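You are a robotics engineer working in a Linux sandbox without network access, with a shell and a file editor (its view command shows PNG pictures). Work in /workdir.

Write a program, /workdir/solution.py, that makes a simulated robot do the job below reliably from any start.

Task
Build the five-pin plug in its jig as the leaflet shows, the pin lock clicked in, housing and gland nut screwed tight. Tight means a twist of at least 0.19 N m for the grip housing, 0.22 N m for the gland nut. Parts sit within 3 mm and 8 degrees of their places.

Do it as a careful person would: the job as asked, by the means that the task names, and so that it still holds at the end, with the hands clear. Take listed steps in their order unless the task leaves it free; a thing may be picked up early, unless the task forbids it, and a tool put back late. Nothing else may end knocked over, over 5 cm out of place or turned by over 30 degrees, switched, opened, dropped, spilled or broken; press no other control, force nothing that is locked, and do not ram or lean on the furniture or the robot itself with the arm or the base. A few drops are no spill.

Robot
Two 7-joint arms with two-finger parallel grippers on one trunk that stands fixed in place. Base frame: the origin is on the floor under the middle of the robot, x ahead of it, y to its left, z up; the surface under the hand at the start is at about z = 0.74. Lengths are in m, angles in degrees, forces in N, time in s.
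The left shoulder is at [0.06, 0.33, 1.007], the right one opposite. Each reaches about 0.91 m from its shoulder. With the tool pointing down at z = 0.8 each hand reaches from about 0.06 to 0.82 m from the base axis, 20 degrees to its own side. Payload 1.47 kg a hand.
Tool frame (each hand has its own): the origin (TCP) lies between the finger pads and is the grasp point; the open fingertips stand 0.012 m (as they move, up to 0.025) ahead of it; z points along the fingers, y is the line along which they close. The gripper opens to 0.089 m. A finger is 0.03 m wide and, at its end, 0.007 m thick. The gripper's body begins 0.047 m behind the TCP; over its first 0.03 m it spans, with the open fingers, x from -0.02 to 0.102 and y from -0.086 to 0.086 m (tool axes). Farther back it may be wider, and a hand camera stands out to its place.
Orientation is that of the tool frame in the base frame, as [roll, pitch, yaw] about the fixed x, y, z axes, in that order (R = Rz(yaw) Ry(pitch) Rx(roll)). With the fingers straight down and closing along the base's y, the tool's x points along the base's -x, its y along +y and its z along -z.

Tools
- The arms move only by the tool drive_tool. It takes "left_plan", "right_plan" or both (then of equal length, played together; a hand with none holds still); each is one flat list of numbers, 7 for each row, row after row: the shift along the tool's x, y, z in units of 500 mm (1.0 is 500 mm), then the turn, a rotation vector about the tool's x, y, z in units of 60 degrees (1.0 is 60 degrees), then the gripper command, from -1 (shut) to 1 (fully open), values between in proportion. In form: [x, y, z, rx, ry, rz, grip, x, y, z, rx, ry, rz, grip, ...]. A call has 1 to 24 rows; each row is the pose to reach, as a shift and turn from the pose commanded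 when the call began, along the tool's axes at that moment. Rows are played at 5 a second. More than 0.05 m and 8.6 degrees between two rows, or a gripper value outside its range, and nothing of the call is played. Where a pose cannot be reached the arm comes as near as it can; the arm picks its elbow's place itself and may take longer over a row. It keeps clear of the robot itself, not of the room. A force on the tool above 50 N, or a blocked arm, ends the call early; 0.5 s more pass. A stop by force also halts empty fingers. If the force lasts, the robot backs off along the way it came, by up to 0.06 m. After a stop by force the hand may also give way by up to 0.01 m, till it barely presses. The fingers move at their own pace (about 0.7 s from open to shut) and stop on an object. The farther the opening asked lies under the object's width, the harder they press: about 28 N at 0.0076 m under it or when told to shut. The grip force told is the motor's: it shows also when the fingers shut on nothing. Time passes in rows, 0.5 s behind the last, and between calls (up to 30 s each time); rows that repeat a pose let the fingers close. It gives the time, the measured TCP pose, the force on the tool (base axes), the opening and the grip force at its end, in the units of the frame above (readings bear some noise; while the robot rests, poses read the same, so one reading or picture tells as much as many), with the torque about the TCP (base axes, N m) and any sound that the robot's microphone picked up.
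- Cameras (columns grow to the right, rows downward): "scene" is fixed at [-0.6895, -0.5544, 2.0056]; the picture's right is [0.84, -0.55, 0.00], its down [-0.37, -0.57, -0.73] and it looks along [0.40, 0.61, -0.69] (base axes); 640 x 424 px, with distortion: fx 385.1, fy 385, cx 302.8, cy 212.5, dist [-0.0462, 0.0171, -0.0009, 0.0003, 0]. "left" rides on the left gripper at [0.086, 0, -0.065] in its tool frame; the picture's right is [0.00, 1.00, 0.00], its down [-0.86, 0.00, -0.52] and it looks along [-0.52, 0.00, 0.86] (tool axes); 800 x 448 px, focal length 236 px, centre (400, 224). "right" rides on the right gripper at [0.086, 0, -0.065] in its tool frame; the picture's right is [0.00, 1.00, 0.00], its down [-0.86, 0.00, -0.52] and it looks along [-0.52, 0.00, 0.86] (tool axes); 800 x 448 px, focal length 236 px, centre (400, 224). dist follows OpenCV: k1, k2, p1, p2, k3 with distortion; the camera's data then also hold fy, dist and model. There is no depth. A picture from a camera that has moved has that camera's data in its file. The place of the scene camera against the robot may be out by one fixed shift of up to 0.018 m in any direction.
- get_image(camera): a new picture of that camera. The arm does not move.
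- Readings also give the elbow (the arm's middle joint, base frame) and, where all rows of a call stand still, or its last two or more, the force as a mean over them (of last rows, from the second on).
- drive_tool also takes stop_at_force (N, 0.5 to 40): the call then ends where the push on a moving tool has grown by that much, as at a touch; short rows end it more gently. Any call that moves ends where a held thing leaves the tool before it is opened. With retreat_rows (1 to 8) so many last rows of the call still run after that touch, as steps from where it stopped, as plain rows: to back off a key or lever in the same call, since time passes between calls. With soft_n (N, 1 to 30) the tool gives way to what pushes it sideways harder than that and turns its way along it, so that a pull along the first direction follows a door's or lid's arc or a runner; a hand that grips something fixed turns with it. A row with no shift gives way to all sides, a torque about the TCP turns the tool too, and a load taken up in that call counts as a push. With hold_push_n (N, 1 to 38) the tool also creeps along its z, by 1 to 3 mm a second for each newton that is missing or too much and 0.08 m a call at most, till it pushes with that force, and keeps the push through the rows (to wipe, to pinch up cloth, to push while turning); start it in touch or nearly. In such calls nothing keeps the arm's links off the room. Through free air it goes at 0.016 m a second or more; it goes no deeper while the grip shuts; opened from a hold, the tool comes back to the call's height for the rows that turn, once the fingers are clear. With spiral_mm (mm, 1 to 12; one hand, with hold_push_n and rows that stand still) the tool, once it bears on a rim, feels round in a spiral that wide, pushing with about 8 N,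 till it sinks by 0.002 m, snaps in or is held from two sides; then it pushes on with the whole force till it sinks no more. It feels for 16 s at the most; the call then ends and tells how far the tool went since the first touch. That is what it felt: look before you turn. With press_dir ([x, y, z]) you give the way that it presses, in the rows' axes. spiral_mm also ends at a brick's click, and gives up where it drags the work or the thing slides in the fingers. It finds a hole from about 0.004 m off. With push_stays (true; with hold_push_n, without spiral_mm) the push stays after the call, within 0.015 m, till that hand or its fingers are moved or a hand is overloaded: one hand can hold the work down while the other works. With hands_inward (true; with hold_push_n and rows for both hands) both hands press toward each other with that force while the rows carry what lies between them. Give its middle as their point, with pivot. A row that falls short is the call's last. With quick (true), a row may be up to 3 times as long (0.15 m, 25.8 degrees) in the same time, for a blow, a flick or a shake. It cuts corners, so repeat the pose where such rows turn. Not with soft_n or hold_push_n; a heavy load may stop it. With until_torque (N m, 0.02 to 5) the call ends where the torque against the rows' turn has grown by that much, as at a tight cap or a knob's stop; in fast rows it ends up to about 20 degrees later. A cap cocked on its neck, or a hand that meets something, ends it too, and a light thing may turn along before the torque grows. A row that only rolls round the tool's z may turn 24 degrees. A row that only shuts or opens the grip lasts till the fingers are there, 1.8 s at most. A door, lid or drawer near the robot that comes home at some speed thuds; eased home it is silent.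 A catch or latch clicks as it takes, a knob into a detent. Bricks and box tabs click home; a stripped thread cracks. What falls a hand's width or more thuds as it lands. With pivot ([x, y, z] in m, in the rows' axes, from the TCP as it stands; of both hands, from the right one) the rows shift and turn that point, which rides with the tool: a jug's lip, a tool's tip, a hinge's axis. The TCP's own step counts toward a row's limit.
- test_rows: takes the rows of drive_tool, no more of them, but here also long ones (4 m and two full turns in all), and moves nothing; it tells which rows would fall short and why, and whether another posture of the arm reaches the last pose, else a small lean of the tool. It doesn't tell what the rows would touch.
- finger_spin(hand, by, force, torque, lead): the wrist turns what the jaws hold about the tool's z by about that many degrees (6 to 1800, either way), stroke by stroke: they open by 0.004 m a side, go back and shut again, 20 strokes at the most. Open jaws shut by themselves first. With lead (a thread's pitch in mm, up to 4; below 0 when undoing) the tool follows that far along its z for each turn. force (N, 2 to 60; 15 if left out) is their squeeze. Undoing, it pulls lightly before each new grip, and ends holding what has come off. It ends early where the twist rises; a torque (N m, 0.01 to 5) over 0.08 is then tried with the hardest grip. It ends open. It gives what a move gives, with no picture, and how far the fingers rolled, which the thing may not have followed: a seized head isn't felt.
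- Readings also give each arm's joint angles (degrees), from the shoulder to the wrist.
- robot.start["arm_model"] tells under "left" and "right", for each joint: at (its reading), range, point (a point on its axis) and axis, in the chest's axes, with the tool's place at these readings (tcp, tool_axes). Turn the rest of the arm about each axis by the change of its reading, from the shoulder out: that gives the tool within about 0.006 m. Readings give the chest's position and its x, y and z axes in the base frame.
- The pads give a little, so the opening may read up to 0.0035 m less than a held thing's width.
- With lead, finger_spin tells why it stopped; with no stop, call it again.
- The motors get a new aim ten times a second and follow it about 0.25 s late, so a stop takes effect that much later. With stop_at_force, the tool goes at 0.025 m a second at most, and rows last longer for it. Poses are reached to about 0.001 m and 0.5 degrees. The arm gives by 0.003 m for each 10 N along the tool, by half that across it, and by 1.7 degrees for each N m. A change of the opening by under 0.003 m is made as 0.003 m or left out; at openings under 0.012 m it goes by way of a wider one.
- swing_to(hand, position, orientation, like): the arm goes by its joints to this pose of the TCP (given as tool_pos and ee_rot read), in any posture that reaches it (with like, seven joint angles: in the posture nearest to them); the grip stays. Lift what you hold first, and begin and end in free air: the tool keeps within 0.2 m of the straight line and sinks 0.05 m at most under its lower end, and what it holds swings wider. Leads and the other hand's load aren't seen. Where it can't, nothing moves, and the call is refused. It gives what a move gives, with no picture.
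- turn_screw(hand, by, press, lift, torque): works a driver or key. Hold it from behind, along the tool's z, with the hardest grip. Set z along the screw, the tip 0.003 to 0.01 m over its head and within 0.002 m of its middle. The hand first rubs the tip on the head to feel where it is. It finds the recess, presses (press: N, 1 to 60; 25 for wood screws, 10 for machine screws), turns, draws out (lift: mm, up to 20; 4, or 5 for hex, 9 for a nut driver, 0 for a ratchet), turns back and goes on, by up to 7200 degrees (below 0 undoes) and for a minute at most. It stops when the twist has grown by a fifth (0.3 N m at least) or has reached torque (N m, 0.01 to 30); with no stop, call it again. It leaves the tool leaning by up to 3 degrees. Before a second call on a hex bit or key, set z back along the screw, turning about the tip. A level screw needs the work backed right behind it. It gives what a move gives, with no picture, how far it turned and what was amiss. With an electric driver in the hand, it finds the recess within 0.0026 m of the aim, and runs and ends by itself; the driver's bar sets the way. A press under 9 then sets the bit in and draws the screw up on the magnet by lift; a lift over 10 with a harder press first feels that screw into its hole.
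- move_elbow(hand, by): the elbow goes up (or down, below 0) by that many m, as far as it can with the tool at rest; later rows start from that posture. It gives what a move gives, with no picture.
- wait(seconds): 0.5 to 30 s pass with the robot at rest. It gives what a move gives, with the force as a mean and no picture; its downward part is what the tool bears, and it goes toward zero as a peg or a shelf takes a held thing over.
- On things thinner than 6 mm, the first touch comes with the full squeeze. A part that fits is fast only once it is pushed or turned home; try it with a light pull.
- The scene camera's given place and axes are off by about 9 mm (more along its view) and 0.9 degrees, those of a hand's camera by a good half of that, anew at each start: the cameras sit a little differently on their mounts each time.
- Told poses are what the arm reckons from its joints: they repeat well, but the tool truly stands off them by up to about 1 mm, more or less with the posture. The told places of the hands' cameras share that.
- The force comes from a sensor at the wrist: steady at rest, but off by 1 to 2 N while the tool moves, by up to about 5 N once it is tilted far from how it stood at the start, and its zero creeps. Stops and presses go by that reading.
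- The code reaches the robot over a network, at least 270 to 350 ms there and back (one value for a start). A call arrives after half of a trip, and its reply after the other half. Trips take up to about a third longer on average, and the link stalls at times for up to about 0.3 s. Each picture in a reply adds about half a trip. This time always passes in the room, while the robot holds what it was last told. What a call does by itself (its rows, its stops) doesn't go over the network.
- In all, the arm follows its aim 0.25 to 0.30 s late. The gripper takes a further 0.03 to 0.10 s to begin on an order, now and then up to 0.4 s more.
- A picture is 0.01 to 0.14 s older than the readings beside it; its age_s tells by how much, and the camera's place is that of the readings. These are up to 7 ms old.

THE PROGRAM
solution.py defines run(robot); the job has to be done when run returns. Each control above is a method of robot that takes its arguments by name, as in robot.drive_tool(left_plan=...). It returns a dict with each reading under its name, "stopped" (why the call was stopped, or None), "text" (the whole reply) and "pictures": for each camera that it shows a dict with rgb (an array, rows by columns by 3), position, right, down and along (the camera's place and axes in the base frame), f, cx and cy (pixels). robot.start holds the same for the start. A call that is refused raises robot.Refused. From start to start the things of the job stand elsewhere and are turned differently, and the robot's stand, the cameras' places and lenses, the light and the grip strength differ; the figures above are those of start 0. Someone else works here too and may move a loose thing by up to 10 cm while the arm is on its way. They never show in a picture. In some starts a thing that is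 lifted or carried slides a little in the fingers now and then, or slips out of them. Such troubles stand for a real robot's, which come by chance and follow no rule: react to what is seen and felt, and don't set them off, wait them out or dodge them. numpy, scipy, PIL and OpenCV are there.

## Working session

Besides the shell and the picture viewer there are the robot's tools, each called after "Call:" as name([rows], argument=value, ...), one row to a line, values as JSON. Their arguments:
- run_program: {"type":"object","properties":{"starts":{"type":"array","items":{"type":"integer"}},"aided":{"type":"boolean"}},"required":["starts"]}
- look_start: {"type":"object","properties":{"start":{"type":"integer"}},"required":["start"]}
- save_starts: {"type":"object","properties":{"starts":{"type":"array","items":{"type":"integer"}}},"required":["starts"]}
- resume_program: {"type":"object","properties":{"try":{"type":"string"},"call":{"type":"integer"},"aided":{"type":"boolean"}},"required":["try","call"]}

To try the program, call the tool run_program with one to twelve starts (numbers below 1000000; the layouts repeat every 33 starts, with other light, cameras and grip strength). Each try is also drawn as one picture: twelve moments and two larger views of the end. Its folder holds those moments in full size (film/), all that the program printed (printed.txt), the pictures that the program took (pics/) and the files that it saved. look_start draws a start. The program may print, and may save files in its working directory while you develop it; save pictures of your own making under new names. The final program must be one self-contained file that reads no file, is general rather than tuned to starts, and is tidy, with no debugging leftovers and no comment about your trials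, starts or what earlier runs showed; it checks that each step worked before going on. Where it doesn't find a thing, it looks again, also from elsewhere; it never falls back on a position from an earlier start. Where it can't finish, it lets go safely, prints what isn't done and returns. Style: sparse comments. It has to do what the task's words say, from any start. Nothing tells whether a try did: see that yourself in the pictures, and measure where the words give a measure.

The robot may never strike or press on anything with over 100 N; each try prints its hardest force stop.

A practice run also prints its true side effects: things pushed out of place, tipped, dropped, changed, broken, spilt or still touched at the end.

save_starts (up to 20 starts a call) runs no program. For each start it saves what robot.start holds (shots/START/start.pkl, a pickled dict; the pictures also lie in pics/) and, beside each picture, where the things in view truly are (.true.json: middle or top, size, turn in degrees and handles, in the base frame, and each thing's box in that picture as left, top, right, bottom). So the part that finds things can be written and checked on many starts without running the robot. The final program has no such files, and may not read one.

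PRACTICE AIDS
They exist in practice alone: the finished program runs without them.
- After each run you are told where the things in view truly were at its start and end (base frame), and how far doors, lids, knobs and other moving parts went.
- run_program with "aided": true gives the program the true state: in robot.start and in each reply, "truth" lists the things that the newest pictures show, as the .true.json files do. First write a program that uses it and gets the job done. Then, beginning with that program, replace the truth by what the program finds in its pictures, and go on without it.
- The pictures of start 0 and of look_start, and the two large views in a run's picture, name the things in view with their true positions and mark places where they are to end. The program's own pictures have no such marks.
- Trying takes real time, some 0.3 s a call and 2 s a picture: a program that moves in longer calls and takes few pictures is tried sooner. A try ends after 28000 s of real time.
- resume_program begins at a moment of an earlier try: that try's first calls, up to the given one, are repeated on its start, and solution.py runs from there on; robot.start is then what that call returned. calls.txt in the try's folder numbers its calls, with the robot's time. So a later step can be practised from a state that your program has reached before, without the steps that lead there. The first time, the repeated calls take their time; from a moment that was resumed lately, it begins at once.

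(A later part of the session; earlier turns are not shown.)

```bash
cd /workdir && cat src/d_arm.py src/e_plan.py
```

```text
# ---------------------------------------------------------------- moving

class Link:
    """The robot and its latest readings."""

    def __init__(self, robot):
        self.robot, self.state, self.snapped = robot, robot.start, False

    def call(self, control, **arguments):
        try:
            reply = getattr(self.robot, control)(**arguments)
        except self.robot.Refused as refusal:
            raise Trouble(f'{control} was refused: {refusal}')
        if 'left_tool_pos' in reply:
            self.state = reply
        self.snapped |= 'snap' in (reply.get('heard') or '')
        return reply


class Arm:
    def __init__(self, link, side):
        self.link, self.side, self.sign = link, side, 1 if side == 'left' else -1
        start = link.robot.start
        self.shoulder = 1000 * (np.array(start['chest position']) + start['arm_model'][side]['point'][0])
        self.told_mount = frame(turn(y=-31.15) @ turn(z=90), (86, 0, -64.1))
        self.mount, self.offsets, self.gain = self.told_mount, [], np.ones(3, np.float32)
        self.asked, self.load, self.parked = 88.7, None, False
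        self.aim = self.pose

    def read(self, name):
        return np.array(self.link.state[f'{self.side}_{name}'], float)

    @property
    def opening(self):
        return 1000 * float(self.read('width'))

    @property
    def pose(self):
        axes = Rotation.from_euler('xyz', self.read('ee_rot'), degrees=True).as_matrix()
        return frame(axes, 1000 * self.read('tool_pos'))

    @property
    def way(self):
        pose = self.pose
        yaw, roll, pitch = Rotation.from_matrix(pose[:3, :3] @ tool_axes(0.0).T).as_euler('ZXY', degrees=True)
        way = ways_at(pose[:3, 3], yaw, -pitch, roll if abs(roll) > 2 else 0)
        way[3] += 360 * np.round((self.sign * self.read('joint angles')[6] - self.posture(way)[3]) / 360)
        return way

    def posture(self, ways):
        """With the elbow up: the shoulder-to-wrist distance and the angles of the three wrist joints."""
        axes = axes_of(ways)
        x, z = axes[..., 0], axes[..., 2]
        flange = ways[..., :3] - 247 * z - self.shoulder
        forearm = unit(flange)
        for _ in range(5):
            out = unit(forearm - (forearm * z).sum(-1, keepdims=True) * z)
            wrist = flange - 76 * out
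            stretch = np.linalg.norm(wrist, axis=-1)
            inner = np.arccos(np.clip((stretch ** 2 + 351.2 ** 2 - 297.7 ** 2) / (702.4 * stretch), -1, 1))
            rise = (np.arcsin(wrist[..., 2] / stretch) - inner - np.radians(12.75))[..., None]
            forearm = np.cos(rise) * heading(bearing(wrist)) + np.sin(rise) * UP
        twist = angle_between(unit(np.cross(forearm, z)), heading(bearing(wrist) + 90))
        bend = angle_between(forearm, z)
        roll = np.degrees(np.arctan2((np.cross(x, out) * z).sum(-1), (x * out).sum(-1)))
        plain = ways[..., 3] - bearing(wrist) + 180
        return stretch, twist, bend, plain + wrap(roll - plain)

    def unwound(self, ways):
        """The same poses, with the yaw at which the last joint is within half a turn."""
        return ways - ways_at((0, 0, 0), 360 * np.round(self.posture(ways)[3] / 360))

    def strain(self, ways):
        """Grows toward 1 as the arm nears one of its limits."""
        stretch, twist, bend, roll = self.posture(ways)
        excess = [(stretch - 644) / 25, (260 - stretch) / 50, (twist - 115) / 40, (20 - bend) / 15, (bend - 140) / 30,
                  (abs(roll) - 167) / 20]
        return np.maximum(1 + np.max(excess, axis=0), 0)

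    def reaches(self, ways):
        return self.strain(ways) < 1.14

    def body(self):
        points = hand_points(self.opening)
        return points if self.load is None else np.vstack([points, apply(self.load[1], self.load[0].shape.skin)])

    def reckon(self, slack):
        """Keeps the pose from which rows count (the last one asked for) in line with the readings."""
        pose = self.pose
        swing, shift = rotation_of(self.aim[:3, :3] @ pose[:3, :3].T), self.aim[:3, 3] - pose[:3, 3]
        if abs(shift).max() > 4 or abs(swing).max() > 2:
            slack = 0
        swing, shift = np.clip(swing, -slack / 2, slack / 2), np.clip(shift, -slack, slack)
        self.aim = frame(turn(*swing) @ pose[:3, :3], pose[:3, 3] + shift)

    def drive(self, poses, **options):
        """Plays rows; true if a touch ended them as asked."""
        rows = []
        for step in np.linalg.inv(self.aim) @ poses:
            rows += [*step[:3, 3] / 500, *rotation_of(step[:3, :3]) / 60, self.asked / 44.35 - 1]
        options[self.side + '_plan'] = list(map(float, rows))
        reason = self.link.call('drive_tool', **options)['stopped'] or ''
        line, self.aim = unit(poses[-1][:3, 3] - self.aim[:3, 3]), poses[-1].copy()
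        if reason:
            self.aim[:3, 3] += line * (line @ (self.pose[:3, 3] - self.aim[:3, 3]))
        self.reckon(4)
        if self.load is not None and ('left the tool' in reason or not self.holds()):
            part = self.load[0]
            self.release(self.opening + 10)
            raise Trouble(f'the {part.name} slipped out of the fingers')
        if reason and 'asked' not in reason and 'left the tool' not in reason:
            raise Trouble(f'the {self.side} hand was stopped: {reason}')
        return 'asked' in reason

    def stay(self, count, **options):
        return self.drive([self.aim] * count, **options)

    def holds(self):
        return self.opening > 5 and self.read('grip_force') > 1.5

    def grip(self, opening):
        self.asked = float(np.clip(opening, 0, 88.7))
        self.stay(2)

    def release(self, opening):
        self.load = None
        self.grip(opening)

    def line(self, goal, step=35):
        ways = between(self.way, goal, step, 7.5)
        for part in np.array_split(ways, (len(ways) - 1) // 20 + 1):
            self.drive([tool_frame(way) for way in part])
            self.reckon(0.7)
            if self.miss(part[-1]) > 30:
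                raise Trouble(f'the {self.side} arm does not reach its goal')
            if np.linalg.norm(self.read('force')) > 18:
                raise Trouble(f'the {self.side} hand met something')

    def miss(self, goal):
        error = self.way - goal
        return max(abs(error[:3]).max(), 1.5 * abs(wrap(error[3:])).max())

    def go(self, goal, within=2.0, step=35):
        """A straight move, corrected till the tool is there."""
        for attempt in range(4):
            if self.miss(goal) < within and (attempt or within > 1):
                return
            self.line(goal, step)
        if self.miss(goal) > within + 1.5:
            raise Trouble(f'the {self.side} arm does not reach its goal')

    def rise(self, height):
        """Up by that much, or as far as the arm reaches."""
        ways = between(self.way, raised(self.way, height), 5, 5)
        count = np.argmin(np.r_[self.reaches(ways), False])
        if count:
            self.go(ways[count - 1], 4.0, 15)

    def withdraw(self, distance):
        way = self.way
        self.line(way - distance * ways_at(axes_of(way)[:, 2]), 15)

    def spin(self, angle, lead, torque):
        """Screws what stands between the jaws; true if it took the torque."""
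        reason = self.link.call('finger_spin', hand=self.side, by=angle, lead=lead, torque=torque)['stopped'] or ''
        self.asked = self.opening
        self.reckon(0)
        return 'torque asked for' in reason

    def feel(self, goal, force, step=3.0):
        """A slow straight move that ends at a touch; true if there was one."""
        start = self.way
        ways = between(np.where(abs(goal - start) < 1, goal, start), goal, step, 3)
        return any(self.drive([tool_frame(way) for way in part], stop_at_force=force)
                   for part in np.array_split(ways, (len(ways) - 1) // 22 + 1))

    def wiggle(self, way):
        """Presses down lightly while circling and twisting a little over a way."""
        way = np.r_[way[:2], self.way[2], way[3:]]
        rows = [way + ways_at(min(i / 2, 1.5) * heading(40 * i), 2.5 * np.sin(1.1 * i)) for i in range(20)] + [way]
        self.drive([tool_frame(row) for row in rows], hold_push_n=5, press_dir=(-self.aim[2, :3]).tolist())
        self.reckon(0)

    def waypoints(self, start, goal, many):
        """Poses above and behind the two ends; if many, also beside them."""
        nodes, top = [start, goal], max(start[2], goal[2])
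        for end in (start, goal):
            heights = [top + lift for lift in (-40, 0, 30, 65, 110, 170)]
            heights += [end[2] + lift for lift in (15, 40, 80)] if many else []
            inward = bearing(self.shoulder - end[:3])
            moves = [(0, 0), (70, 0), (170, 0)]
            moves += itertools.product((60, 140), (-90, -50, 50, 90)) if many else []
            for z, (back, swing) in itertools.product(heights, moves):
                place = np.r_[end[:2], z] + back * heading(inward + swing)
                nodes.append(ways_at(place, *end[3:]))
                if abs(end[4:]).max() > 12:
                    nodes.append(ways_at(place, end[3]))
        return np.array(nodes)

    def route(self, goal, bench, many=False):
        """The shortest clear path to the goal by way of some waypoints."""
        start, body = self.way, self.body()
        nodes = self.waypoints(start, goal, many)
        gaps, heights = bench.clearance(nodes, body)
        margin, headroom = min(12, gaps[:2].min() - 1), min(20, heights[:2].min() - 1)
        strains = self.strain(nodes)
        usable = np.flatnonzero((gaps > margin) & (heights > headroom) & (strains <= 1))
        lengths = np.linalg.norm((nodes[:, None] - nodes) * [1, 1, 1, 0.6, 0.6, 0.6], axis=-1)

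        def clear(a, b):
            ways = between(nodes[a], nodes[b], 10, 5)
            if self.strain(ways).max() > max(1.1, strains[a] + 0.05):
                return False
            gap, height = bench.clearance(ways, body)
            away = np.minimum(*(np.hypot(*(ways - end)[:, :2].T) for end in (start, goal)))
            wanted = np.minimum(margin + away / 3, 12), np.minimum(headroom + away, 20 if self.load else 80)
            return (gap > wanted[0]).all() and (height > wanted[1]).all()

        queue, done = [(0.0, 0.0, [0])], set()
        while queue:
            _, cost, path = heapq.heappop(queue)
            here = path[-1]
            if here in done or (len(path) > 1 and not clear(*path[-2:])):
                continue
            if here == 1:
                return nodes[path[1:]]
            done.add(here)
            for other in set(usable) - done:
                total = cost + lengths[here, other] + 25
                heapq.heappush(queue, (total + lengths[other, 1], total, path + [other]))
        if not many:
            return self.route(goal, bench, True)
        raise Trouble(f'no clear path for the {self.side} hand')

    def travel(self, goal, bench, within=2.0):
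        self.parked = False
        for way in self.route(goal, bench):
            self.go(way, 5.0)
        self.go(goal, within)

    def park(self, bench=None):
        """Out to the side, with the elbow up and the wrist unwound."""
        if self.parked:
            return
        way = self.unwound(ways_at((360, 580 * self.sign, 1050), 180 + 40 * self.sign))
        if bench is not None:
            self.travel(way, bench, 5.0)
        if bench is None or abs(self.read('joint angles')[[2, 4]]).max() > 25:
            self.link.call('swing_to', hand=self.side, position=list(way[:3] / 1000),
                           orientation=[180, 0, 40 * self.sign], like=[-40, 0, 0, 110, 0, 70, 0])
            self.reckon(0)
        self.parked = True

    def look(self):
        """A picture; the camera's told place gives the tool's pose more finely than the readings do."""
        picture = self.link.call('get_image', camera=self.side)['pictures'][self.side]
        axes = Rotation.from_matrix(np.array([picture['right'], picture['down'], picture['along']]).T).as_matrix()
        tool = frame(axes, 1000 * np.array(picture['position'])) @ np.linalg.inv(self.told_mount)
        self.offsets.append(self.pose[:3, 3] - tool[:3, 3])
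        tool[:3, 3] += np.median(self.offsets[:12], axis=0)
        return View(self, picture, tool, self.opening)


# ---------------------------------------------------------------- choosing poses

YAWS = np.arange(0, 360, 10.0)
HOVER = 45.0


class Grasp(NamedTuple):
    """A way at which an arm takes a part; taken is the point of the part's axis between the pads."""
    arm: Arm
    way: np.ndarray
    width: float
    opening: float
    taken: np.ndarray
    cost: float


class Goal:
    """Where a part's foot is to go; key: where its x (if lying, its axis) has to point; lift: the room needed above."""

    def __init__(self, foot, key=None, tilt=0.0, lift=25.0, pitch_limit=72.0):
        self.foot, self.key, self.tilt, self.lift, self.pitch_limit = foot, key, tilt, lift, pitch_limit

    def ways(self, held, yaws=YAWS):
        """The ways that bring a part, held like this, to the goal."""
        upright, ways = np.degrees(np.arctan2(-held[0, 2], -held[2, 2])), []
        for pitch in {wrap(upright - self.tilt), wrap(upright + self.tilt)}:
            if self.key is not None:
                yaws = [self.key - bearing(tool_axes(0, pitch) @ held[:3, 2 if self.tilt else 0])]
            ways.append(ways_at(self.foot - tool_axes(yaws, pitch) @ held[:3, 3], yaws, pitch))
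        return np.vstack(ways)

    def way_near(self, held, near):
        way = min(self.ways(held, [near[3]]), key=lambda way: abs(wrap(way[4] - near[4])))
        way[3] = near[3] + wrap(way[3] - near[3])
        return way


def rate(arm, ways, body, bench, lifts, skip=None, least=2.5):
    """A cost for coming down to each way from above; infinite where reach or room is wanting."""
    strain = np.max([arm.strain(raised(ways, lift)) for lift in lifts], axis=0)
    cost = np.where(strain <= 1, 8 * strain ** 2 + 0.01 * abs(arm.posture(ways)[3]), np.inf)
    gap = np.full(len(ways), 20.0)
    for lift in lifts:
        alive = np.flatnonzero(np.isfinite(cost) & (gap > least))
        gap[alive] = np.minimum(gap[alive], bench.clearance(raised(ways[alive], lift), body, skip)[0])
    lowest = (axes_of(ways)[:, 2] @ body.T - 10 * (body[:, 2] < -42)).min(1) + ways[:, 2] - TABLE
    return np.where((gap > least) & (lowest > 0), cost + 0.08 * (20 - gap) ** 2, np.inf)


def grasp_ways(shape, pose, zone, low, tight):
    """The ways at which the pads take enough of a zone without reaching below low, their costs and its width."""
    axis, lying = pose[:3, 2], 8 < tilt_of(pose) < 170
    heights = np.linspace(max(zone[0], low + 1), zone[1], 30)
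    width, length = 2 * shape.radius_at(heights).max(), np.ptp(heights)
    choices = YAWS, np.arange(-45, 46, 5), [0], [0]
    if lying:
        choices = (bearing(axis) + np.array([0, 180]), np.arange(-70, 71, 5), (0, 8, -8, 16, -16, 25, -25),
                   (0, 7, 14, -12))
    yaws, pitches, rolls, slides = combinations(*choices)
    axes, up, tip = tool_axes(yaws, pitches, rolls), -tool_axes(yaws, 0, rolls)[..., 2], fingertip(width)
    places = apply(pose, np.outer(heights.mean() + slides, UP)) - axes[..., 2] * (tip - min(length / 2, 13))
    corners = axes @ combinations((-15, 15), (-width / 2 - 14, width / 2 + 14), [tip])
    places += np.maximum(low - (places - pose[:3, 3]) @ axis - (axis @ corners).min(1), 0)[:, None] * axis
    places += up / up[:, 2:] * np.maximum(TABLE + 2 - places[:, 2] - corners[:, 2].min(1), 0)[:, None]
    core = (apply(pose, np.outer(heights, UP)) - places[:, None]) @ axes
    taken = ((abs(core[..., 0]) < 15) & (core[..., 2] < tip)).mean(1) * length
    usable = taken > 4
    for lift in (0, 10, 20, 32):
        gap = 2 if tight else 4 if lift else 2.5
        x, y, z = np.moveaxis((apply(pose, shape.skin) - (places + lift * up)[:, None]) @ axes, -1, 0)
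        usable &= ~(((abs(x) < 17) & (z < tip + 1) & (abs(y) > width / 2 + gap)) | ((abs(x) < 24) & (z < -38))).any(1)
    if shape is SHELL and tilt_of(pose) < 20:
        usable &= abs(axes[..., 1] @ pose[:3, 0]) < 0.75
    cost = np.maximum(10 - taken, 0) + 0.1 * abs(pitches) + 1.0 * abs(rolls) + 0.8 * abs(slides)
    cost += 0 if lying else 0.5 * np.maximum(abs(pitches) - 30, 0)
    order = [i for i in np.argsort(cost) if usable[i]]
    return ways_at(places, yaws, pitches, rolls)[order], cost[order], width


def choose_grasp(arms, bench, part, pose, goal, final=False):
    """The best grasp with which some hand can take a part and bring it to the goal (final: in the plug), or None."""
    shape, best, limit = part.shape, None, np.inf
    low = shape.low if final else -99 if goal.tilt else 2
    for tight, zone in itertools.product((False, True), [shape.zone] + ([] if final else shape.other_zones)):
        if tight and best:
            break
        all_ways, fitness, width = grasp_ways(shape, pose, zone, low, tight)
        opening, least = (width + 5, 1.0) if tight else (width + (10 if width < 20 else 14), 2.5)
        fitness, body, known = fitness + 15 * (zone != shape.zone) + 30 * tight, hand_points(opening), {}
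        for start, arm in itertools.product(range(0, len(fitness), 120), arms):
            if fitness[start] >= limit:
                break
            ways = arm.unwound(all_ways[start:start + 120])
            costs = fitness[start:start + 120] + rate(arm, ways, body, bench, (0, 20, HOVER), part, least)
            costs += sum(20 * (abs(wrap(ways - bump)).max(1) < 12) for bump in bench.bumps)
            for cost, way in sorted(zip(costs, ways), key=first):
                if cost >= limit:
                    break
                held = np.linalg.inv(tool_frame(way)) @ pose
                kind = arm, *np.round(held[[0, 2], 2], 1), *way[3 if goal.key is not None else 4:]
                if kind not in known:
                    there, more = choose_place(arm, bench, part, held, width, goal)
                    known[kind] = more + (1.0 if final else 0.1) * abs(there[4])
                if cost + known[kind] < limit:
                    limit = cost + known[kind]
                    best = Grasp(arm, way, width, opening, UP * np.mean(zone), limit)
    return best


def choose_place(arm, bench, part, held, width, goal):
    ways = arm.unwound(goal.ways(held))
    costs, alive = np.full(len(ways), np.inf), abs(ways[:, 4]) <= goal.pitch_limit
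    costs[alive] = rate(arm, ways[alive], hand_points(width + 12), bench, (0, goal.lift), part, least=0.5)
    costs += 0.01 * abs(ways[:, 3] - arm.way[3]) if arm.load else 0
    return ways[costs.argmin()], costs.min()


def viewpoint(arm, bench, point, yaws, skip=None, pitch=0.0, distance=90.0):
    """A way from which the camera has a clear, close view of a point, as near as can be to one of the yaws."""
    all_yaws, pitches = combinations(YAWS, (-20, -10, 0, 10, 20, 30))
    aim = np.array([8, 0, distance])
    ways = arm.unwound(ways_at(point - tool_axes(all_yaws, pitches) @ aim, all_yaws, pitches))
    sight = np.linspace(arm.mount[:3, 3], aim, 12)[:-2]
    costs = rate(arm, ways, np.vstack([hand_points(arm.opening), sight]), bench, (0,), skip, least=8)
    costs += 0.3 * abs(wrap(all_yaws[:, None] - yaws)).min(1) + 0.3 * abs(pitches - pitch)
    costs += 0.02 * abs(ways[:, 3] - arm.way[3]) + 0.02 * abs(ways[:, 3] - np.mean(yaws))
    if not np.isfinite(costs.min()):
        raise Trouble(f'the {arm.side} hand has no place to look from')
    return ways[costs.argmin()]


def choose_push(arms, bench, part):
    """A hand and two ways between which its shut fingers sweep a part toward the open, or None."""
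    skin, shifts = apply(bench.things[part], part.shape.skin), np.arange(0, 210, 12.0)
    best, body, middle = (np.inf, None), hand_points(0), skin.mean(0)
    yaws, pitches, sides, backs = combinations((0, 90, 180, 270), (0, 8, -8, 20, -20), (0, 9, -9, 15, -15), (21, 36))
    for angle in bearing(bench.rack[:3, 0]) + np.arange(0, 360, 15.0):
        ahead = heading(angle)
        room = np.array([bench.gaps(skin + shift * ahead, part) for shift in shifts]).clip(max=30)
        passable = np.minimum.accumulate(room.min(1)) > min(room[0].min(), 0) - 3
        gain, length = max(zip(passable * (shifts > 40) * (room.mean(1) - room[0].mean() - 0.04 * shifts), shifts))
        if gain <= 0:
            continue
        rear = ((skin - middle) @ ahead).min()
        places = middle + np.outer(rear - backs, ahead) + np.outer(sides, heading(angle + 90))
        axes = tool_axes(angle + yaws, pitches)
        places[:, 2] = TABLE + 2 + 15 * abs(axes[:, 2, 0])
        stroke, shares = ways_at(np.outer(backs + length - 13, ahead)), np.linspace(0, 1, int(length / 20) + 2)[1:]
        for arm in arms:
            starts = arm.unwound(ways_at(places - fingertip(0) * axes[..., 2], angle + yaws, pitches))
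            costs = 0.2 * (abs(pitches) + abs(sides) + backs) - 4 * gain
            costs += rate(arm, starts, body, bench, (0, 20, HOVER), least=1.5)
            for share in shares:
                alive = np.isfinite(costs)
                costs[alive] += rate(arm, (starts + share * stroke)[alive], body, bench, (0,), part, 1.5) / len(shares)
            i = costs.argmin()
            best = min(best, (costs[i], (arm, starts[i], starts[i] + stroke[i])), key=first)
    return best[1]


def search_pattern(step):
    """Rounds of offsets along the tool's level x and y and about z, the likeliest first."""
    near = [(0, 0, 0), (1, 0, 0), (-1, 0, 0), (0, 1, 0), (0, -1, 0)]
    far = [(0, 0, 0)] + [(*(0.6 + 0.45 * i ** 0.5) * heading(137.5 * i)[:2], (2, -2, 0)[i % 3]) for i in range(14)]
    return [np.array(offsets) * [step, step, 1] for offsets in (near, far[:8], far[:1] + far[8:])]
```

```bash
cd /workdir && sed -n 1,330p src/f_job.py
```

```text
# ---------------------------------------------------------------- the job

SEAT = TABLE + 12
JIG_TOP = TABLE + 34
PIN_TOPS = SEAT + 82
NECK = SEAT + 155
TWIST = 0.35
SURVEY = ((440, 360), (620, 360), (620, 100), (440, 100))
WIDER_SURVEY = ((340, 200), (500, 560), (690, 480), (700, 230), (520, -40))
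JIG_VIEWS = ((-30, 20, 110), (-105, 0, 90), (-180, -20, 110), (-180, 0, 150), (-255, 0, 90), (-330, 0, 100))


class Part:
    """A part and its seat: a spot on a base part or the jig, and the height of its foot above all, on the rim and home.

    step: the spacing of tries; key: its turn against the base, if that matters; hidden: up to where it is covered;
    slack: how far above home it counts as in.
    """

    def __init__(self, shape, base, spot, clear, entry, home, step, key=None, hidden=0, slack=5):
        self.shape, self.base, self.spot, self.step, self.key, self.hidden = shape, base, spot, step, key, hidden
        self.name, self.is_pin = shape.name, shape in (PIN, EARTH)
        self.clear, self.entry, self.home, self.slack = clear, entry, home, slack
        self.lowest = max(home, PIN_TOPS + 3 - shape.low) if self.is_pin else home

    def seated(self, base):
        return frame(turn(z=bearing(base[:3, 0]) + (self.key or 0)), np.r_[apply(base, self.spot)[:2], self.home])

    def goal(self, base, z):
        pose = self.seated(base)
        key = None if self.key is None else bearing(pose[:3, 0])
        return Goal(np.r_[pose[:2, 3], z], key, lift=self.clear + 8 - z, pitch_limit=62)


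FRONT_SHELL = Part(SHELL, None, 12 * UP, JIG_TOP, JIG_TOP, SEAT, 1.4, key=180, hidden=JIG_TOP + 2)
PINS = [Part(shape, FRONT_SHELL, hole + 58 * UP, PIN_TOPS, SEAT + 58, PIN_TOPS - shape.height, 1.8, hidden=SEAT + 69)
        for shape, hole in zip((EARTH, PIN, PIN, PIN, PIN), PIN_CIRCLE)]
PIN_LOCK = Part(LOCK, FRONT_SHELL, 60 * UP, PIN_TOPS, PIN_TOPS, SEAT + 62, 0.9, key=0, hidden=SEAT + 66, slack=4)
GRIP_HOUSING = Part(HOUSING, FRONT_SHELL, 60 * UP, SEAT + 101, SEAT + 68, SEAT + 58, 1.4)
CORD_SEAL = Part(SEAL, GRIP_HOUSING, 105 * UP, NECK, NECK, NECK - 10, 1.1, hidden=NECK + 1)
CLAMP_RING = Part(RING, GRIP_HOUSING, 105 * UP, NECK + 11, NECK + 11, NECK, 0.9)
GLAND_NUT = Part(NUT, GRIP_HOUSING, 105 * UP, NECK + 14, NECK + 14, NECK - 4, 1.2, slack=10)
LOOSE = (FRONT_SHELL, PIN_LOCK, GRIP_HOUSING, CORD_SEAL, CLAMP_RING, GLAND_NUT)


class Job:
    def __init__(self, robot):
        self.link = Link(robot)
        self.arms = [Arm(self.link, side) for side in ('left', 'right')]
        self.bench = self.map = None
        self.placed, self.slots, self.set_down, self.misses = {}, {}, set(), []

    def use(self, arm):
        for other in self.arms:
            if other is not arm:
                other.park(self.bench)
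        return arm

    def nearest(self, point):
        return min(self.arms, key=lambda arm: np.hypot(*(point - arm.shoulder)[:2]) + arm.sign)

    @property
    def main(self):
        return self.nearest(self.bench.jig[:3, 3])

    # ---- finding things

    def survey(self, stops=SURVEY):
        views = []
        for arm in sorted(self.arms, key=lambda arm: arm.parked):
            self.use(arm).parked = False
            arm.grip(88.7)
            for x, y in stops:
                way = arm.unwound(ways_at((x, y * arm.sign, 1030), 180, -25))
                if self.bench is None:
                    arm.go(way, 5.0)
                else:
                    arm.travel(way, self.bench, 5.0)
                views.append(arm.look())
            if self.bench is None:
                arm.go(arm.unwound(ways_at((440, 400 * arm.sign, 1050), 180)), 5.0)
        return views

    def chart(self, views):
        self.map = BenchMap(views)
        (jig, a), (rack, b), (leaflet, c) = (self.map.footprint(110, 130), self.map.footprint(38, 196),
                                             self.map.footprint(50, 420, open_back=True))
        if min(a, b, c) < 0.5:
            raise Trouble('the jig, the pin rack or the leaflet was not found')
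        self.bench = Bench(jig, rack, leaflet @ frame(origin=(-27, 0, 0)))
        self.bench.things.update({pin: rack @ frame(origin=(0, 30 * slot - 60, 6)) for slot, pin in enumerate(PINS)})

    def calibrate(self, arm, far_views):
        """Solves for the camera's true mount and the jig's place, as this arm reckons it."""
        self.use(arm)
        jig, sights = self.bench.jig, []
        azimuth = bearing(jig[:3, 3] - arm.shoulder)
        for roll, pitch, distance in JIG_VIEWS:
            way = viewpoint(arm, self.bench, jig[:3, 3] + 34 * UP, [azimuth + roll], pitch=pitch, distance=distance)
            arm.travel(way, self.bench, 5.0)
            view = arm.look()
            starts = [jig] + [frame(jig[:3, :3], pose[:3, 3]) for _, pose in locate([view], JIG, jig[:3, 3])[:2]]
            fits = [fit([view], JIG, start, AFLOAT, (8, 6, 4, 3, 2)) for start in starts]
            sights.append((view, *max(fits, key=second)))
        for _ in range(2):
            views, good = [sight[0] for sight in sights], [(view, seen) for view, seen, share in sights if share > 0.5]
            if len(good) < 4:
                raise Trouble(f'the {arm.side} camera could not be calibrated on the jig')
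            arm.mount, arm.jig = solve_mount(arm.told_mount, good, jig)
            for view in views + far_views:
                view.renew()
            sights = [(view, *fit([view], JIG, arm.jig, AFLOAT)) for view in views[:6] + far_views]

    def get_ready(self):
        self.bench = None
        for arm in sorted(self.arms, key=lambda arm: -arm.sign * arm.pose[1, 3]):
            arm.park()
        views = self.survey()
        self.chart(views)
        for arm in self.arms[::-1]:
            self.calibrate(arm, [view for view in views if view.arm is arm])
        self.chart(views)
        self.bench.jig = frame(self.main.jig[:3, :3], np.mean([arm.jig[:3, 3] for arm in self.arms], axis=0))
        for part in LOOSE:
            self.note(views, part)

    def look_round(self, arm, point, yaws=(-70, 70), skip=None):
        self.use(arm).grip(70)
        views = []
        for yaw in bearing(point - arm.shoulder) + 180 + np.array(yaws):
            arm.travel(viewpoint(arm, self.bench, point, [yaw], skip, distance=75), self.bench, 5.0)
            views.append(arm.look())
        return views

    def sort_pins(self):
        """Finds each pin in the rack and tells the earth pin by its green band."""
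        rack = self.bench.rack[:3, 3]
        views = self.look_round(self.nearest(rack), rack + 75 * UP, (-150, -60))
        shift = frame(origin=onto_brass(views, [self.bench.things[pin] for pin in PINS], 14)[0])
        found = []
        for pin in PINS:
            pose = shift @ self.bench.things[pin]
            step, cover = onto_brass(views, [pose], 4)
            pose[:3, 3] += step
            found.append((np.mean([view.banded(pose) for view in views]), cover, pose))
        earth = max(found, key=first)
        if min(map(second, found)) < 0.75 or earth[0] < 0.15:
            raise Trouble('the five pins were not made out in the rack')
        self.slots = dict(zip(PINS, [row[2] for row in sorted(found, key=lambda row: row is not earth)]))
        self.bench.rack = shift @ self.bench.rack
        self.bench.things.update(self.slots)

    def candidates(self, views, part, near=None):
        """Likely poses of a loose part, leaving out the places of other things."""
        return [(score, pose) for score, pose in locate(views, part.shape, near)
                if score > 0.45 and self.bench.gaps(apply(pose, part.shape.middle[None]), part)[0] > 0]

    def note(self, views, part):
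        """Notes the likeliest place of a loose part; true if there is one."""
        def merit(row):
            score, pose = row
            misses = sum(other is part and np.linalg.norm(place - pose[:3, 3]) < 20 for other, place in self.misses)
            return score + 0.06 * (abs(tilt_of(pose) - part.shape.rests[0]) < 1) - 0.15 * misses

        found = self.candidates(views, part)
        if found:
            self.bench.things[part] = max(found, key=merit)[1]
        return bool(found)

    def search(self, part):
        """Looks for a part on the plug, in the rack and all over the bench."""
        if self.on_plug(part) or (part.is_pin and self.on_rack(part)):
            return
        views = []
        for stops in (SURVEY, WIDER_SURVEY):
            views += self.survey(stops)
            self.map = BenchMap(views)
            for other in LOOSE:
                if other is not part and other not in self.placed:
                    self.note(views, other)
            if self.note(views, part):
                break
        else:
            raise Trouble(f'the {part.name} was not found')
        skin = apply(self.bench.things[part], part.shape.skin)
        if self.bench.gaps(skin, part).min() < 3:
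            middle = skin.mean(0)
            views = self.look_round(self.nearest(middle), middle, (-70, 0, 70), part)
            self.bench.things[part] = self.leaning(views, part, middle + 8 * UP, (40, 40, 12))

    def leaning(self, views, part, centre, span, floor=0):
        """The pose of a part that leans on something, with its middle within span of the centre."""
        for view, pin in itertools.product(views, PINS if part.is_pin else ()):
            if pin is not part and pin in self.bench.things:
                view.hide(pin.shape, self.bench.things[pin])
        return tumbled(views, part.shape, centre - span, centre + span, floor)

    def on_plug(self, part, least=0.5):
        """Looks at a seat and notes its part as placed or as caught on the rim; false if it is not there."""
        shape, arm, things = part.shape, self.main, self.bench.things
        home = part.seated(self.base_of(arm, part))
        lifts = np.arange(0, 1 if part.is_pin else part.entry - part.home + 3, 4)
        top, things[part] = apply(home, UP * (shape.height - 5)), frame(origin=UP * lifts[-1]) @ home
        views = self.look_round(arm, top, skip=part)

        def judged(start, spread, reaches=(6, 4, 3, 2, 1.5), bonus=0.0):
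            pose, share = fit(views, shape, start, spread, reaches, floor=part.hidden)
            coloured = min(view.coloured(shape, pose, part.hidden) for view in views)
            sunk = apply(home, shape.middle)[2] - apply(pose, shape.middle)[2]
            return (share + bonus) * (share > least and coloured > 0.7 and sunk < 8), pose

        results = [judged(home, (1, 1, 1, 0.5, 0.5, 3), (3, 2, 1.5), 0.1)]
        results += [judged(frame(origin=UP * lift) @ home, (3, 3, 3, 4, 4, 5)) for lift in lifts]
        if max(map(first, results)) < 0.62:
            views += self.look_round(arm, top, (0,), part)
            centre = np.r_[home[:2, 3], part.entry + max(shape.radius, 20)]
            start = self.leaning(views, part, centre, (55, 55, 30), part.hidden)
            results.append(judged(start, (2, 2, 2, 4, 4, 4), (2, 1.5), -0.05))
        score, things[part] = max(results, key=first)
        off = np.linalg.norm((things[part] - home)[:3, 3] * [0.5, 0.5, 1])
        if not score:
            del things[part]
        elif off < part.slack and (part.is_pin or tilt_of(things[part]) < 5):
            self.settle(part, things[part], arm)
        return score > 0

    def on_rack(self, part):
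        """Looks for a pin in its slot or caught on the rack; false if it is not there."""
        pose = self.slots[part]
        top = apply(pose, 70 * UP)
        views = self.look_round(self.nearest(top), top, (-150, -60))
        if onto_brass(views, [pose], 3)[1] < 0.9:
            views += self.look_round(self.nearest(top), top, (20,))
            pose = self.leaning(views, part, top - 20 * UP, (35, 70, 30), TABLE + 37)
            share = fit(views, part.shape, pose, FIXED, (1.5,), floor=TABLE + 37)[1]
            if share < 0.45 or min(view.coloured(part.shape, pose, TABLE + 37) for view in views) < 0.55:
                return False
        self.bench.things[part] = pose
        return True

    def racked(self, part):
        return part.is_pin and tilt_of(self.bench.things[part]) < 40

    def inspect(self, view, part):
        """Finds a loose part anew in a close view, or forgets its place; true if it is where it was thought to be."""
        shape, believed = part.shape, self.bench.things[part]
        if self.racked(part):
            found, pose = onto_brass([view], [believed], 3)[1] > 0.7, believed
        else:
            results = []
            for start in [believed] + [pose for _, pose in self.candidates([view], part, believed[:3, 3])[:5]]:
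                pose, share = fit([view], shape, start)
                if shape.holes and tilt_of(pose) < 20:
                    pose, green = key_turned([view], pose, shape.holes[0][1])
                    pose, share = fit([view], shape, pose)
                    share *= min(1, green / 0.15)
                alike = pose[:3, 2] @ believed[:3, 2] > 0.98
                results.append((share + (view.overlap(shape, pose) or 0) + 0.05 * alike, pose))
            score, pose = max(results, key=first)
            found = score > 1.05
        self.bench.things[part] = pose
        if not found:
            del self.bench.things[part]
            self.misses.append((part, believed[:3, 3]))
        return found and np.linalg.norm(pose[:3, 3] - believed[:3, 3]) < 15 and pose[:3, 2] @ believed[:3, 2] > 0.94

    # ---- taking and putting down

    def free_spots(self, near):
        """Bare places on the bench that the arms reach with ease, the handiest first."""
        spots = self.map.grid[::5, ::5].reshape(-1, 3)
        room = cv2.distanceTransform(np.uint8(self.map.bare > 0.9), cv2.DIST_L2, 5)[::5, ::5].ravel() * self.map.CELL
        for part, pose in self.bench.things.items():
            room = np.minimum(room, part.shape.distance(unapply(pose, spots)))
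        ways = ways_at(spots + 50 * UP, -180)
        cost = np.hypot(*(spots - near)[:, :2].T) + 8 * np.maximum(95 - room, 0) + 3 * np.maximum(430 - spots[:, 0], 0)
        cost += sum(3 * np.maximum(arm.posture(ways)[0] - 540, 0) for arm in (self.main, self.nearest(near)))
        chosen = []
        for spot in spots[np.argsort(cost + 1e4 * (room < 50))[:300]]:
            if all(np.linalg.norm(spot - other) > 70 for other in chosen):
                chosen.append(spot)
        return chosen[:3]

    def resting_goals(self, part, near, tilts, spare):
        """Goals on the bench, each with the pose it leads to; the fingertips may reach past the part by spare."""
        spots = self.free_spots(near)
        for tilt, spot, swing in itertools.product(tilts, spots, (70, -70, 110, -110, 0)):
            toward = bearing(self.nearest(spot).shoulder - spot) + swing
            if tilt % 180 or not swing:
                pose = part.shape.resting(spot, tilt, toward)
                yield Goal(pose[:3, 3] + spare * UP, toward if tilt % 180 else None, tilt), pose

    def direct_grasp(self, part, pose, arms):
        if tilt_of(pose) < 20 or part.is_pin:
            goal = part.goal(self.base_of(arms[0], part), part.lowest)
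            return choose_grasp(arms, self.bench, part, pose, goal, final=True)

    def plan(self, part, arms, aside):
        """A grasp and where to put the part down (None if it goes straight into the plug), or None."""
        pose = self.bench.things[part]
        direct = None if aside else self.direct_grasp(part, pose, arms)
        if direct and (direct.cost < 45 or part in self.set_down or part.is_pin):
            return direct, None
        tilts = sorted(part.shape.rests + (() if part.is_pin else part.shape.leans))
        tilts = [tilt for tilt in tilts if tilt == 0 or (tilt < 180 and tilt_of(pose) > 20)]
        best = np.inf, direct and (direct, None)
        for goal, rest in self.resting_goals(part, pose[:3, 3], tilts, 11 * part.is_pin):
            grasp = choose_grasp(arms, self.bench, part, pose, goal)
            if grasp:
                after = 0 if aside or goal.tilt < 45 else self.cost_of_raising(part, rest)
                best = min(best, (after, (grasp, goal)), key=first)
                if after < 25:
                    break
        return best[1]

    def cost_of_raising(self, part, pose):
        if part.is_pin:
            return 0 if self.direct_grasp(part, pose, self.arms) else np.inf
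        grasp = choose_grasp(self.arms, self.bench, part, pose, Goal(np.r_[apply(pose, part.shape.middle)[:2], TABLE]))
        return grasp.cost if grasp else np.inf

    def pick(self, part, grasp, aside):
        """Takes a part; gives the arm and where to put it down, or None if the part is not where it was."""
        shape, things, racked = part.shape, self.bench.things, self.racked(part)
        arm, point = self.use(grasp.arm), apply(things[part], grasp.taken)
        arm.grip(max(grasp.opening, 60))
        sideways = grasp.way[3] + np.array([-70, 70])
        arm.travel(viewpoint(arm, self.bench, point, sideways, part, distance=100), self.bench, 5.0)
```

```bash
cd /workdir && sed -n 330,640p src/f_job.py; cat ring1.py; cat ih_eval.py | head -40
```

```text
        arm.travel(viewpoint(arm, self.bench, point, sideways, part, distance=100), self.bench, 5.0)
        views = [arm.look()]
        choice = self.inspect(views[0], part) and self.plan(part, [arm], aside)
        if not choice:
            return None
        seen = things[part]
        grasp, goal = choice
        arm.grip(grasp.opening)
        arm.travel(raised(grasp.way, HOVER), self.bench)
        views.append(arm.look())
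        pose = frame(origin=onto_brass(views, [seen], 4)[0]) @ seen if racked else seen
        pose, _ = fit(views, shape, pose, (3, 3, 1, 0.7, 0.7, 3), (3, 2, 1.5), floor=TABLE + 40 * racked)
        if not racked and fit(views[1:], shape, pose, FIXED, (1.5,))[1] < 0.25:
            return None
        way = grasp.way.copy()
        way[:3] += apply(pose, grasp.taken) - apply(seen, grasp.taken)
        way[3] += wrap(bearing(pose[:3, 2]) - bearing(seen[:3, 2])) if 30 < tilt_of(pose) < 150 else 0
        arm.go(raised(way, HOVER), 0.8)
        if arm.feel(way, 6, 5) and arm.way[2] > way[2] + 3:
            self.bench.bumps.append(way)
            raise Trouble(f'the hand met something above the {part.name}')
        arm.grip(grasp.width - 10)
        if not arm.holds() or not -5.5 < arm.opening - grasp.width < 5:
            raise Trouble(f'the {part.name} was not gripped')
        held = np.linalg.inv(arm.pose) @ pose
        held[1, 3] -= apply(held, grasp.taken)[1]
        del things[part]
        arm.load = part, held
        arm.go(raised(way, HOVER if racked else 30), step=10)
        return arm, goal

    def in_hand(self, arm, view):
        """Follows the held part as it slides, swivels or rolls between the pads."""
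        part, held = arm.load
        pose, axes = view.tool @ held, tool_axes(arm.way[3])
        pads = apply(view.tool, UP * (fingertip(arm.opening) - 7))
        kept, share = fit([view], part.shape, pose, (0.3, 0.4, 0.5, 0.3, 0.4, 0.3), (1.5, 1.5), axes, pivot=pads)
        results = [(share + 0.12, kept)]
        spread, reaches = (0.3, 0.4, 4, 0.3, 0.4, 0.3), (5, 3, 2, 1.5)
        changes = [(0, drop, 0, 0) for drop in range(-4, 17, 4)]
        if not part.is_pin:
            keyed = part.key is not None and tilt_of(pose) < 20
            spread, reaches = (3, 0.4, 4, 0.3, 4, 4 if keyed else 0.3), (6, 4, 2, 1.5)
            changes += itertools.product((-4, 0, 4), (-3, 3, 9), (-16, -8, 0, 8, 16), [0])
            changes += [(0, 0, 0, 5), (0, 0, 0, -5)] if keyed else []
        for side, drop, swivel, twist in changes:
            spin = turn(*axes @ [0, swivel, twist])
            start = frame(spin, pads - spin @ pads + axes @ [side, 0, 0] - drop * UP) @ pose
            slid, met = fit([view], part.shape, start, spread, reaches, axes, pivot=pads)
            rise = slid[2, 3] - pose[2, 3]
            # Things seldom swivel or slide upward, and glints on a pin mimic small shifts.
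            doubt = 0.05 * bool(swivel) + 0.12 * (rise > 2)
            results.append((met + 0.12, kept) if part.is_pin and abs(rise) < 3 else (met - doubt, slid))
        arm.load = part, np.linalg.inv(view.tool) @ max(results, key=first)[1]

    def put_down(self, arm, goals):
        part, shape = arm.load[0], arm.load[0].shape
        for goal in goals:
            way, cost = choose_place(arm, self.bench, part, arm.load[1], arm.opening, goal)
            if np.isfinite(cost):
                break
        else:
            raise Trouble(f'no room to put the {part.name} down')
        arm.travel(raised(way, 25), self.bench)
        self.in_hand(arm, arm.look())
        way = goal.way_near(arm.load[1], way)
        arm.go(raised(way, 15))
        arm.feel(raised(way, -24), 3)
        pose, tilt = arm.pose @ arm.load[1], min(shape.rests, key=lambda tilt: abs(tilt - goal.tilt))
        arm.release(arm.opening + 12)
        toward = bearing(pose[:3, 2] if tilt % 180 else pose[:3, 0])
        self.bench.things[part] = shape.resting(apply(pose, shape.middle), tilt, toward)
        self.set_down.add(part)
        arm.withdraw(45)

    # ---- putting in

    def settle(self, part, pose, arm):
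        self.placed[part] = np.linalg.inv(arm.jig) @ pose
        self.bench.things[part] = self.bench.jig @ self.placed[part]

    def base_of(self, arm, part):
        return arm.jig if part.base is None else arm.jig @ self.placed[part.base]

    def line_up(self, arm, part, way):
        """Looks at the held part and its seat together; gives the way that brings the part home."""
        view = arm.look()
        self.in_hand(arm, view)
        view.hide(part.shape, view.tool @ arm.load[1])
        base = self.base_of(arm, part)
        shape, floor = (JIG, 0) if part.base is None else (part.base.shape, JIG_TOP + 2)
        seen, share = fit([view], shape, base, (0.7, 0.7, 0.3, 0.1, 0.1, 0.1), (2, 1.5), floor=floor)
        return part.goal(seen if share > 0.35 else base, part.home).way_near(arm.load[1], way)

    def insert(self, arm, part):
        """Lowers a part into its seat, trying around it while it stands on the rim, and lets go."""
        goal = part.goal(self.base_of(arm, part), part.lowest)
        way, cost = choose_place(arm, self.bench, part, arm.load[1], arm.opening, goal)
        if not np.isfinite(cost):
            raise Trouble(f'the {part.name} cannot be put in with this grasp')
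        arm.travel(raised(way, part.clear + 12 - part.lowest), self.bench)
        over, clear = part.entry + 3 - part.home, part.clear - part.home
        for offsets in search_pattern(part.step):
            aim = self.line_up(arm, part, way)
            if not arm.reaches(raised(aim, clear + 5)):
                raise Trouble(f'the {part.name} cannot be put in with this grasp')
            arm.go(raised(aim, clear + 5), 1.0)
            if part.clear == part.entry or not arm.feel(raised(aim, over + 1), 4, 5):
                for x, y, twist in offsets:
                    way = aim + ways_at(turn(z=aim[3]) @ [x, y, 0], 0 if part.key is None else twist)
                    if self.sink(arm, part, way, over):
                        arm.release(arm.opening + 10)
                        return arm.withdraw(40)
                    arm.go(raised(way, over), step=10)
            arm.rise(aim[2] + clear + 12 - arm.way[2])
        raise Trouble(f'the {part.name} does not go in')

    def sink(self, arm, part, way, over):
        """One try to get down to a way from over it; true if the part went in."""
        depth, done = -3, part.slack
        if part.is_pin:
            hand = hand_points(arm.opening) @ axes_of(way).T
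            fingertips = way[2] + hand[np.hypot(*hand[:, :2].T) < 50, 2].min()
            depth, done = max(0, PIN_TOPS + 2.5 - fingertips), over - 14
        arm.go(raised(way, over), 0.8)
        arm.feel(raised(way, depth), 4, 2.5)
        if part is PIN_LOCK and arm.way[2] - way[2] > over - 6:
            arm.wiggle(way)
        if done < arm.way[2] - way[2] < (over if part is CLAMP_RING else over - 6):
            arm.feel(raised(way, depth), 10 if part is CLAMP_RING else 7, 2.5)
        return arm.way[2] - way[2] < done

    def move(self, part, aside=False):
        """Takes a part into the plug or to a handier place; false if no hand can get at it."""
        choice = self.plan(part, self.arms, aside)
        if choice:
            arm, goal = self.pick(part, choice[0], aside) or (None, None)
            if goal:
                self.put_down(arm, [goal])
            elif arm:
                self.insert(arm, part)
                self.on_plug(part, least=0.33)
        return bool(choice)

    def make_room(self, part):
        """Frees a hemmed-in part by taking a neighbour away, or else by pushing it into the open."""
        things = self.bench.things
        middle = apply(things[part], part.shape.middle)
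        if not self.inspect(self.look_round(self.nearest(middle), middle, (0,), part)[0], part) or self.move(part):
            return
        gaps = {other: other.shape.distance(unapply(things[other], middle)) for other in LOOSE
                if other in things and other is not part and other not in self.placed}
        near = {other: things.pop(other) for other in sorted(gaps, key=gaps.get) if gaps[other] < 110}
        to_blame = near and self.plan(part, self.arms, False)
        things.update(near)
        if to_blame and any(self.move(other, aside=True) for other in near):
            return
        on_table = apply(things[part], part.shape.skin)[:, 2].min() < TABLE + 4
        push = on_table and choose_push(self.arms, self.bench, part)
        if not push:
            raise Trouble(f'the {part.name} cannot be reached')
        arm, start, end = push
        self.use(arm).grip(0)
        arm.travel(raised(start, HOVER), self.bench, 0.8)
        del things[part]
        if arm.feel(start, 4, 5) and arm.way[2] > start[2] + 2:
            raise Trouble(f'the fingers met something beside the {part.name}')
        arm.feel(end, 8, 4)
        arm.line(arm.way + 0.15 * (start - end))
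        arm.rise(part.shape.height + 10)

    def put_in(self, part):
        try:
            for _ in range(10):
                if part not in self.bench.things:
                    self.search(part)
                if part in self.placed:
                    return
                if part is CORD_SEAL and self.seal_is_wedged():
                    self.press_seal()
                elif not self.move(part):
                    self.make_room(part)
            raise Trouble(f'the {part.name} could not be put in')
        except Exception:
            self.bench.things.pop(part, None)
            raise

    # ---- clicking and screwing

    def over_plug(self, part, z, opening, lift):
        """Brings the nearer hand over a part of the plug, as upright as its reach allows; gives the way down at z."""
        arm = self.use(self.main)
        arm.grip(opening)
        axis = (arm.jig @ self.placed[part])[:2, 3]
        yaw = bearing(np.r_[axis, 0] - arm.shoulder) + 180

        def upright(height):
            ways = arm.unwound(ways_at((*axis, height), yaw, -np.arange(0, 15, 0.5)))
            return ways[np.argmax(arm.strain(ways) <= 1)]

        arm.travel(upright(z + lift), self.bench, 0.8)
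        return arm, upright(z)

    def seal_is_wedged(self):
        pose = self.bench.things[CORD_SEAL]
        return abs(pose[2, 2]) > 0.8 and NECK - 15 < apply(pose, SEAL.skin)[:, 2].min() < NECK - 2

    def press_seal(self):
        """Presses it home with shut fingers, as pulling it out would lift the plug."""
        arm, way = self.over_plug(GRIP_HOUSING, CORD_SEAL.home + SEAL.height + fingertip(0), 0, 28)
        del self.bench.things[CORD_SEAL]
        arm.feel(way, 10)
        arm.rise(28)

    def click_lock(self):
        """Presses on the lock's stem with shut fingers till it is heard to snap in."""
        arm, way = self.over_plug(FRONT_SHELL, PIN_LOCK.home + LOCK.height + fingertip(0) - 8, 0, 28)
        if not arm.feel(way, 3):
            raise Trouble('the stem of the pin lock was not felt')
        for force in (14, 20, 25, 30):
            if not self.link.snapped:
                arm.stay(6, hold_push_n=force)
        arm.rise(28)
        if not self.link.snapped:
            raise Trouble('the pin lock did not click')

    def tighten(self, part, grip, lead, foot):
        """Screws a part down, taken at the height grip, till it holds the twist; foot is where it has to end."""
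        shape = part.shape
        width = 2 * shape.radius_at(np.mean(shape.zone))
        arm, way = self.over_plug(part, part.home + grip + fingertip(width), width + 18, shape.height - grip + 12)
        if arm.feel(way, 6, 5):
            raise Trouble(f'the fingers met something beside the {part.name}')
        tight = any(arm.spin(720, lead, TWIST) for _ in range(3))
        arm.withdraw(10)
        pose = arm.jig @ self.placed[part]
        pose[2, 3] = foot
        views = self.look_round(arm, apply(pose, UP * (shape.height - 10)), skip=part)
        pose, share = fit(views, shape, pose, (2, 2, 3, 0.3, 0.3, 0.1))
        if not tight or share < 0.3 or abs(pose[2, 3] - foot) > 2.5:
            raise Trouble(f'the {part.name} is not screwed down tight')
        self.settle(part, pose, arm)

    # ---- the leaflet's steps

    def steps(self):
        def putting_in(*parts):
            return [(f'putting in the {part.name}', partial(self.put_in, part)) for part in parts]

        return [('finding the things', self.get_ready), ('finding the pins', self.sort_pins),
                *putting_in(FRONT_SHELL, *PINS, PIN_LOCK), ('clicking the pin lock in', self.click_lock),
                *putting_in(GRIP_HOUSING),
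                ('tightening the grip housing', partial(self.tighten, GRIP_HOUSING, 52, 4, NECK - HOUSING.height)),
                *putting_in(CORD_SEAL, CLAMP_RING, GLAND_NUT),
                ('tightening the gland nut', partial(self.tighten, GLAND_NUT, 6, 3, NECK - 14))]

    def recover(self):
        """Lifts the hands clear after a mishap and puts down what they still hold."""
        for arm in self.arms:
            if arm.load is None and arm.holds():
                arm.release(arm.opening + 10)
            if not arm.parked:
                arm.rise(max(40, TABLE + 140 - arm.way[2]))
            if arm.load:
                part, present = arm.load[0], tilt_of(arm.pose @ arm.load[1])
                tilts = sorted(part.shape.rests + part.shape.leans, key=lambda tilt: abs(tilt - present))
                self.put_down(arm, map(first, self.resting_goals(part, arm.way[:3], tilts, 16)))

    def attempt(self, name, step):
        for failures in range(8):
            try:
                if failures:
                    self.recover()
                step()
                return True
            except Exception as trouble:
                print(f'While {name}: {trouble}')
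        return False

    def run(self):
        steps = self.steps()
        while steps and self.attempt(*steps[0]):
            steps.pop(0)
        if steps:
            print('Not done:', ', '.join(dict.fromkeys(map(first, steps))))
            with suppress(Exception):
                self.recover()
        for arm in self.arms:
            with suppress(Exception):
                arm.park(self.bench)


def run(robot):
    Job(robot).run()
from lab import *
out=[]; seals=[]
for f in sorted(glob.glob('runs/0[234]*/log.pkl')):
    run=f.split('/')[1]
    try: L=Log(run)
    except Exception: continue
    for i,e in enumerate(L.E):
        if 'mount' not in e or 'offset' not in e: break
        F=e.get('fits')
        if not F or e['tag'] not in('pick','make_room') or F[0][0] not in('clamp ring','cord seal'): continue
        for t in e['truth'] or []:
            if t['name']==F[0][0]:
                k={k:e[k] for k in('pic','side','mount','offset','truth','state','tag')}
                if t['name']=='clamp ring': out.append((run,i,t,k))
                elif t['tilt']>170 or len(seals)<6:
                    im=crop(L[i],np.array(t['centre'])*1e3,r=22,size=200).copy(); cv2.putText(im,f"t{t['tilt']}",(3,15),0,0.5,(0,0,0),1); seals.append(im)
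pickle.dump(out,open('v/ring.pkl','wb')); print(len(out),[o[2]['tilt'] for o in out])
sheet(seals[:12],6)
from lab import *
D=pickle.load(open('v/ih.pkl','rb'))
PARTS={p.name:p for p in (FRONT_SHELL,*PINS,PIN_LOCK,GRIP_HOUSING,CORD_SEAL,CLAMP_RING,GLAND_NUT)}
def view_of(e):
    p=e['pic']; a=types.SimpleNamespace(mount=e['mount'],gain=np.ones(3,np.float32),side=e['side'])
    C=Rotation.from_matrix(np.array([p['right'],p['down'],p['along']]).T).as_matrix()
    tool=frame(C,np.array(p['position'])*1e3)@np.linalg.inv(Arm_told); tool[:3,3]+=e['offset']
    v=View(a,p,tool,e['state'][e['side']+'_width']*1e3); v.rgb=p['rgb']; return v
def truth_of(e,name,pose):
    s=PARTS[name].shape
    c=[(np.linalg.norm(apply(true_pose(t),s.middle)-apply(pose,s.middle)),t) for t in e['truth'] if t['name']==name.replace('earth','green-banded earth')]
    return min(c,key=first)[1] if c else None
if __name__=='__main__':
  for k,(run,i,name,pose,share,e) in enumerate(D):
    t=truth_of(e,name,pose)
    if t is None: continue
    s=PARTS[name].shape; v=view_of(e); ax=tool_axes(way_of(v.tool)[3])
    d=(apply(true_pose(t),s.middle)-apply(pose,s.middle))@ax
    if 2.2<np.linalg.norm(d)<30 or abs(t['tilt']-tilt_of(pose))>4: print(k,run,i,name,e['tag'],'share %.2f'%share,'d',d,'tilt',t['tilt'],round(tilt_of(pose)))
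```

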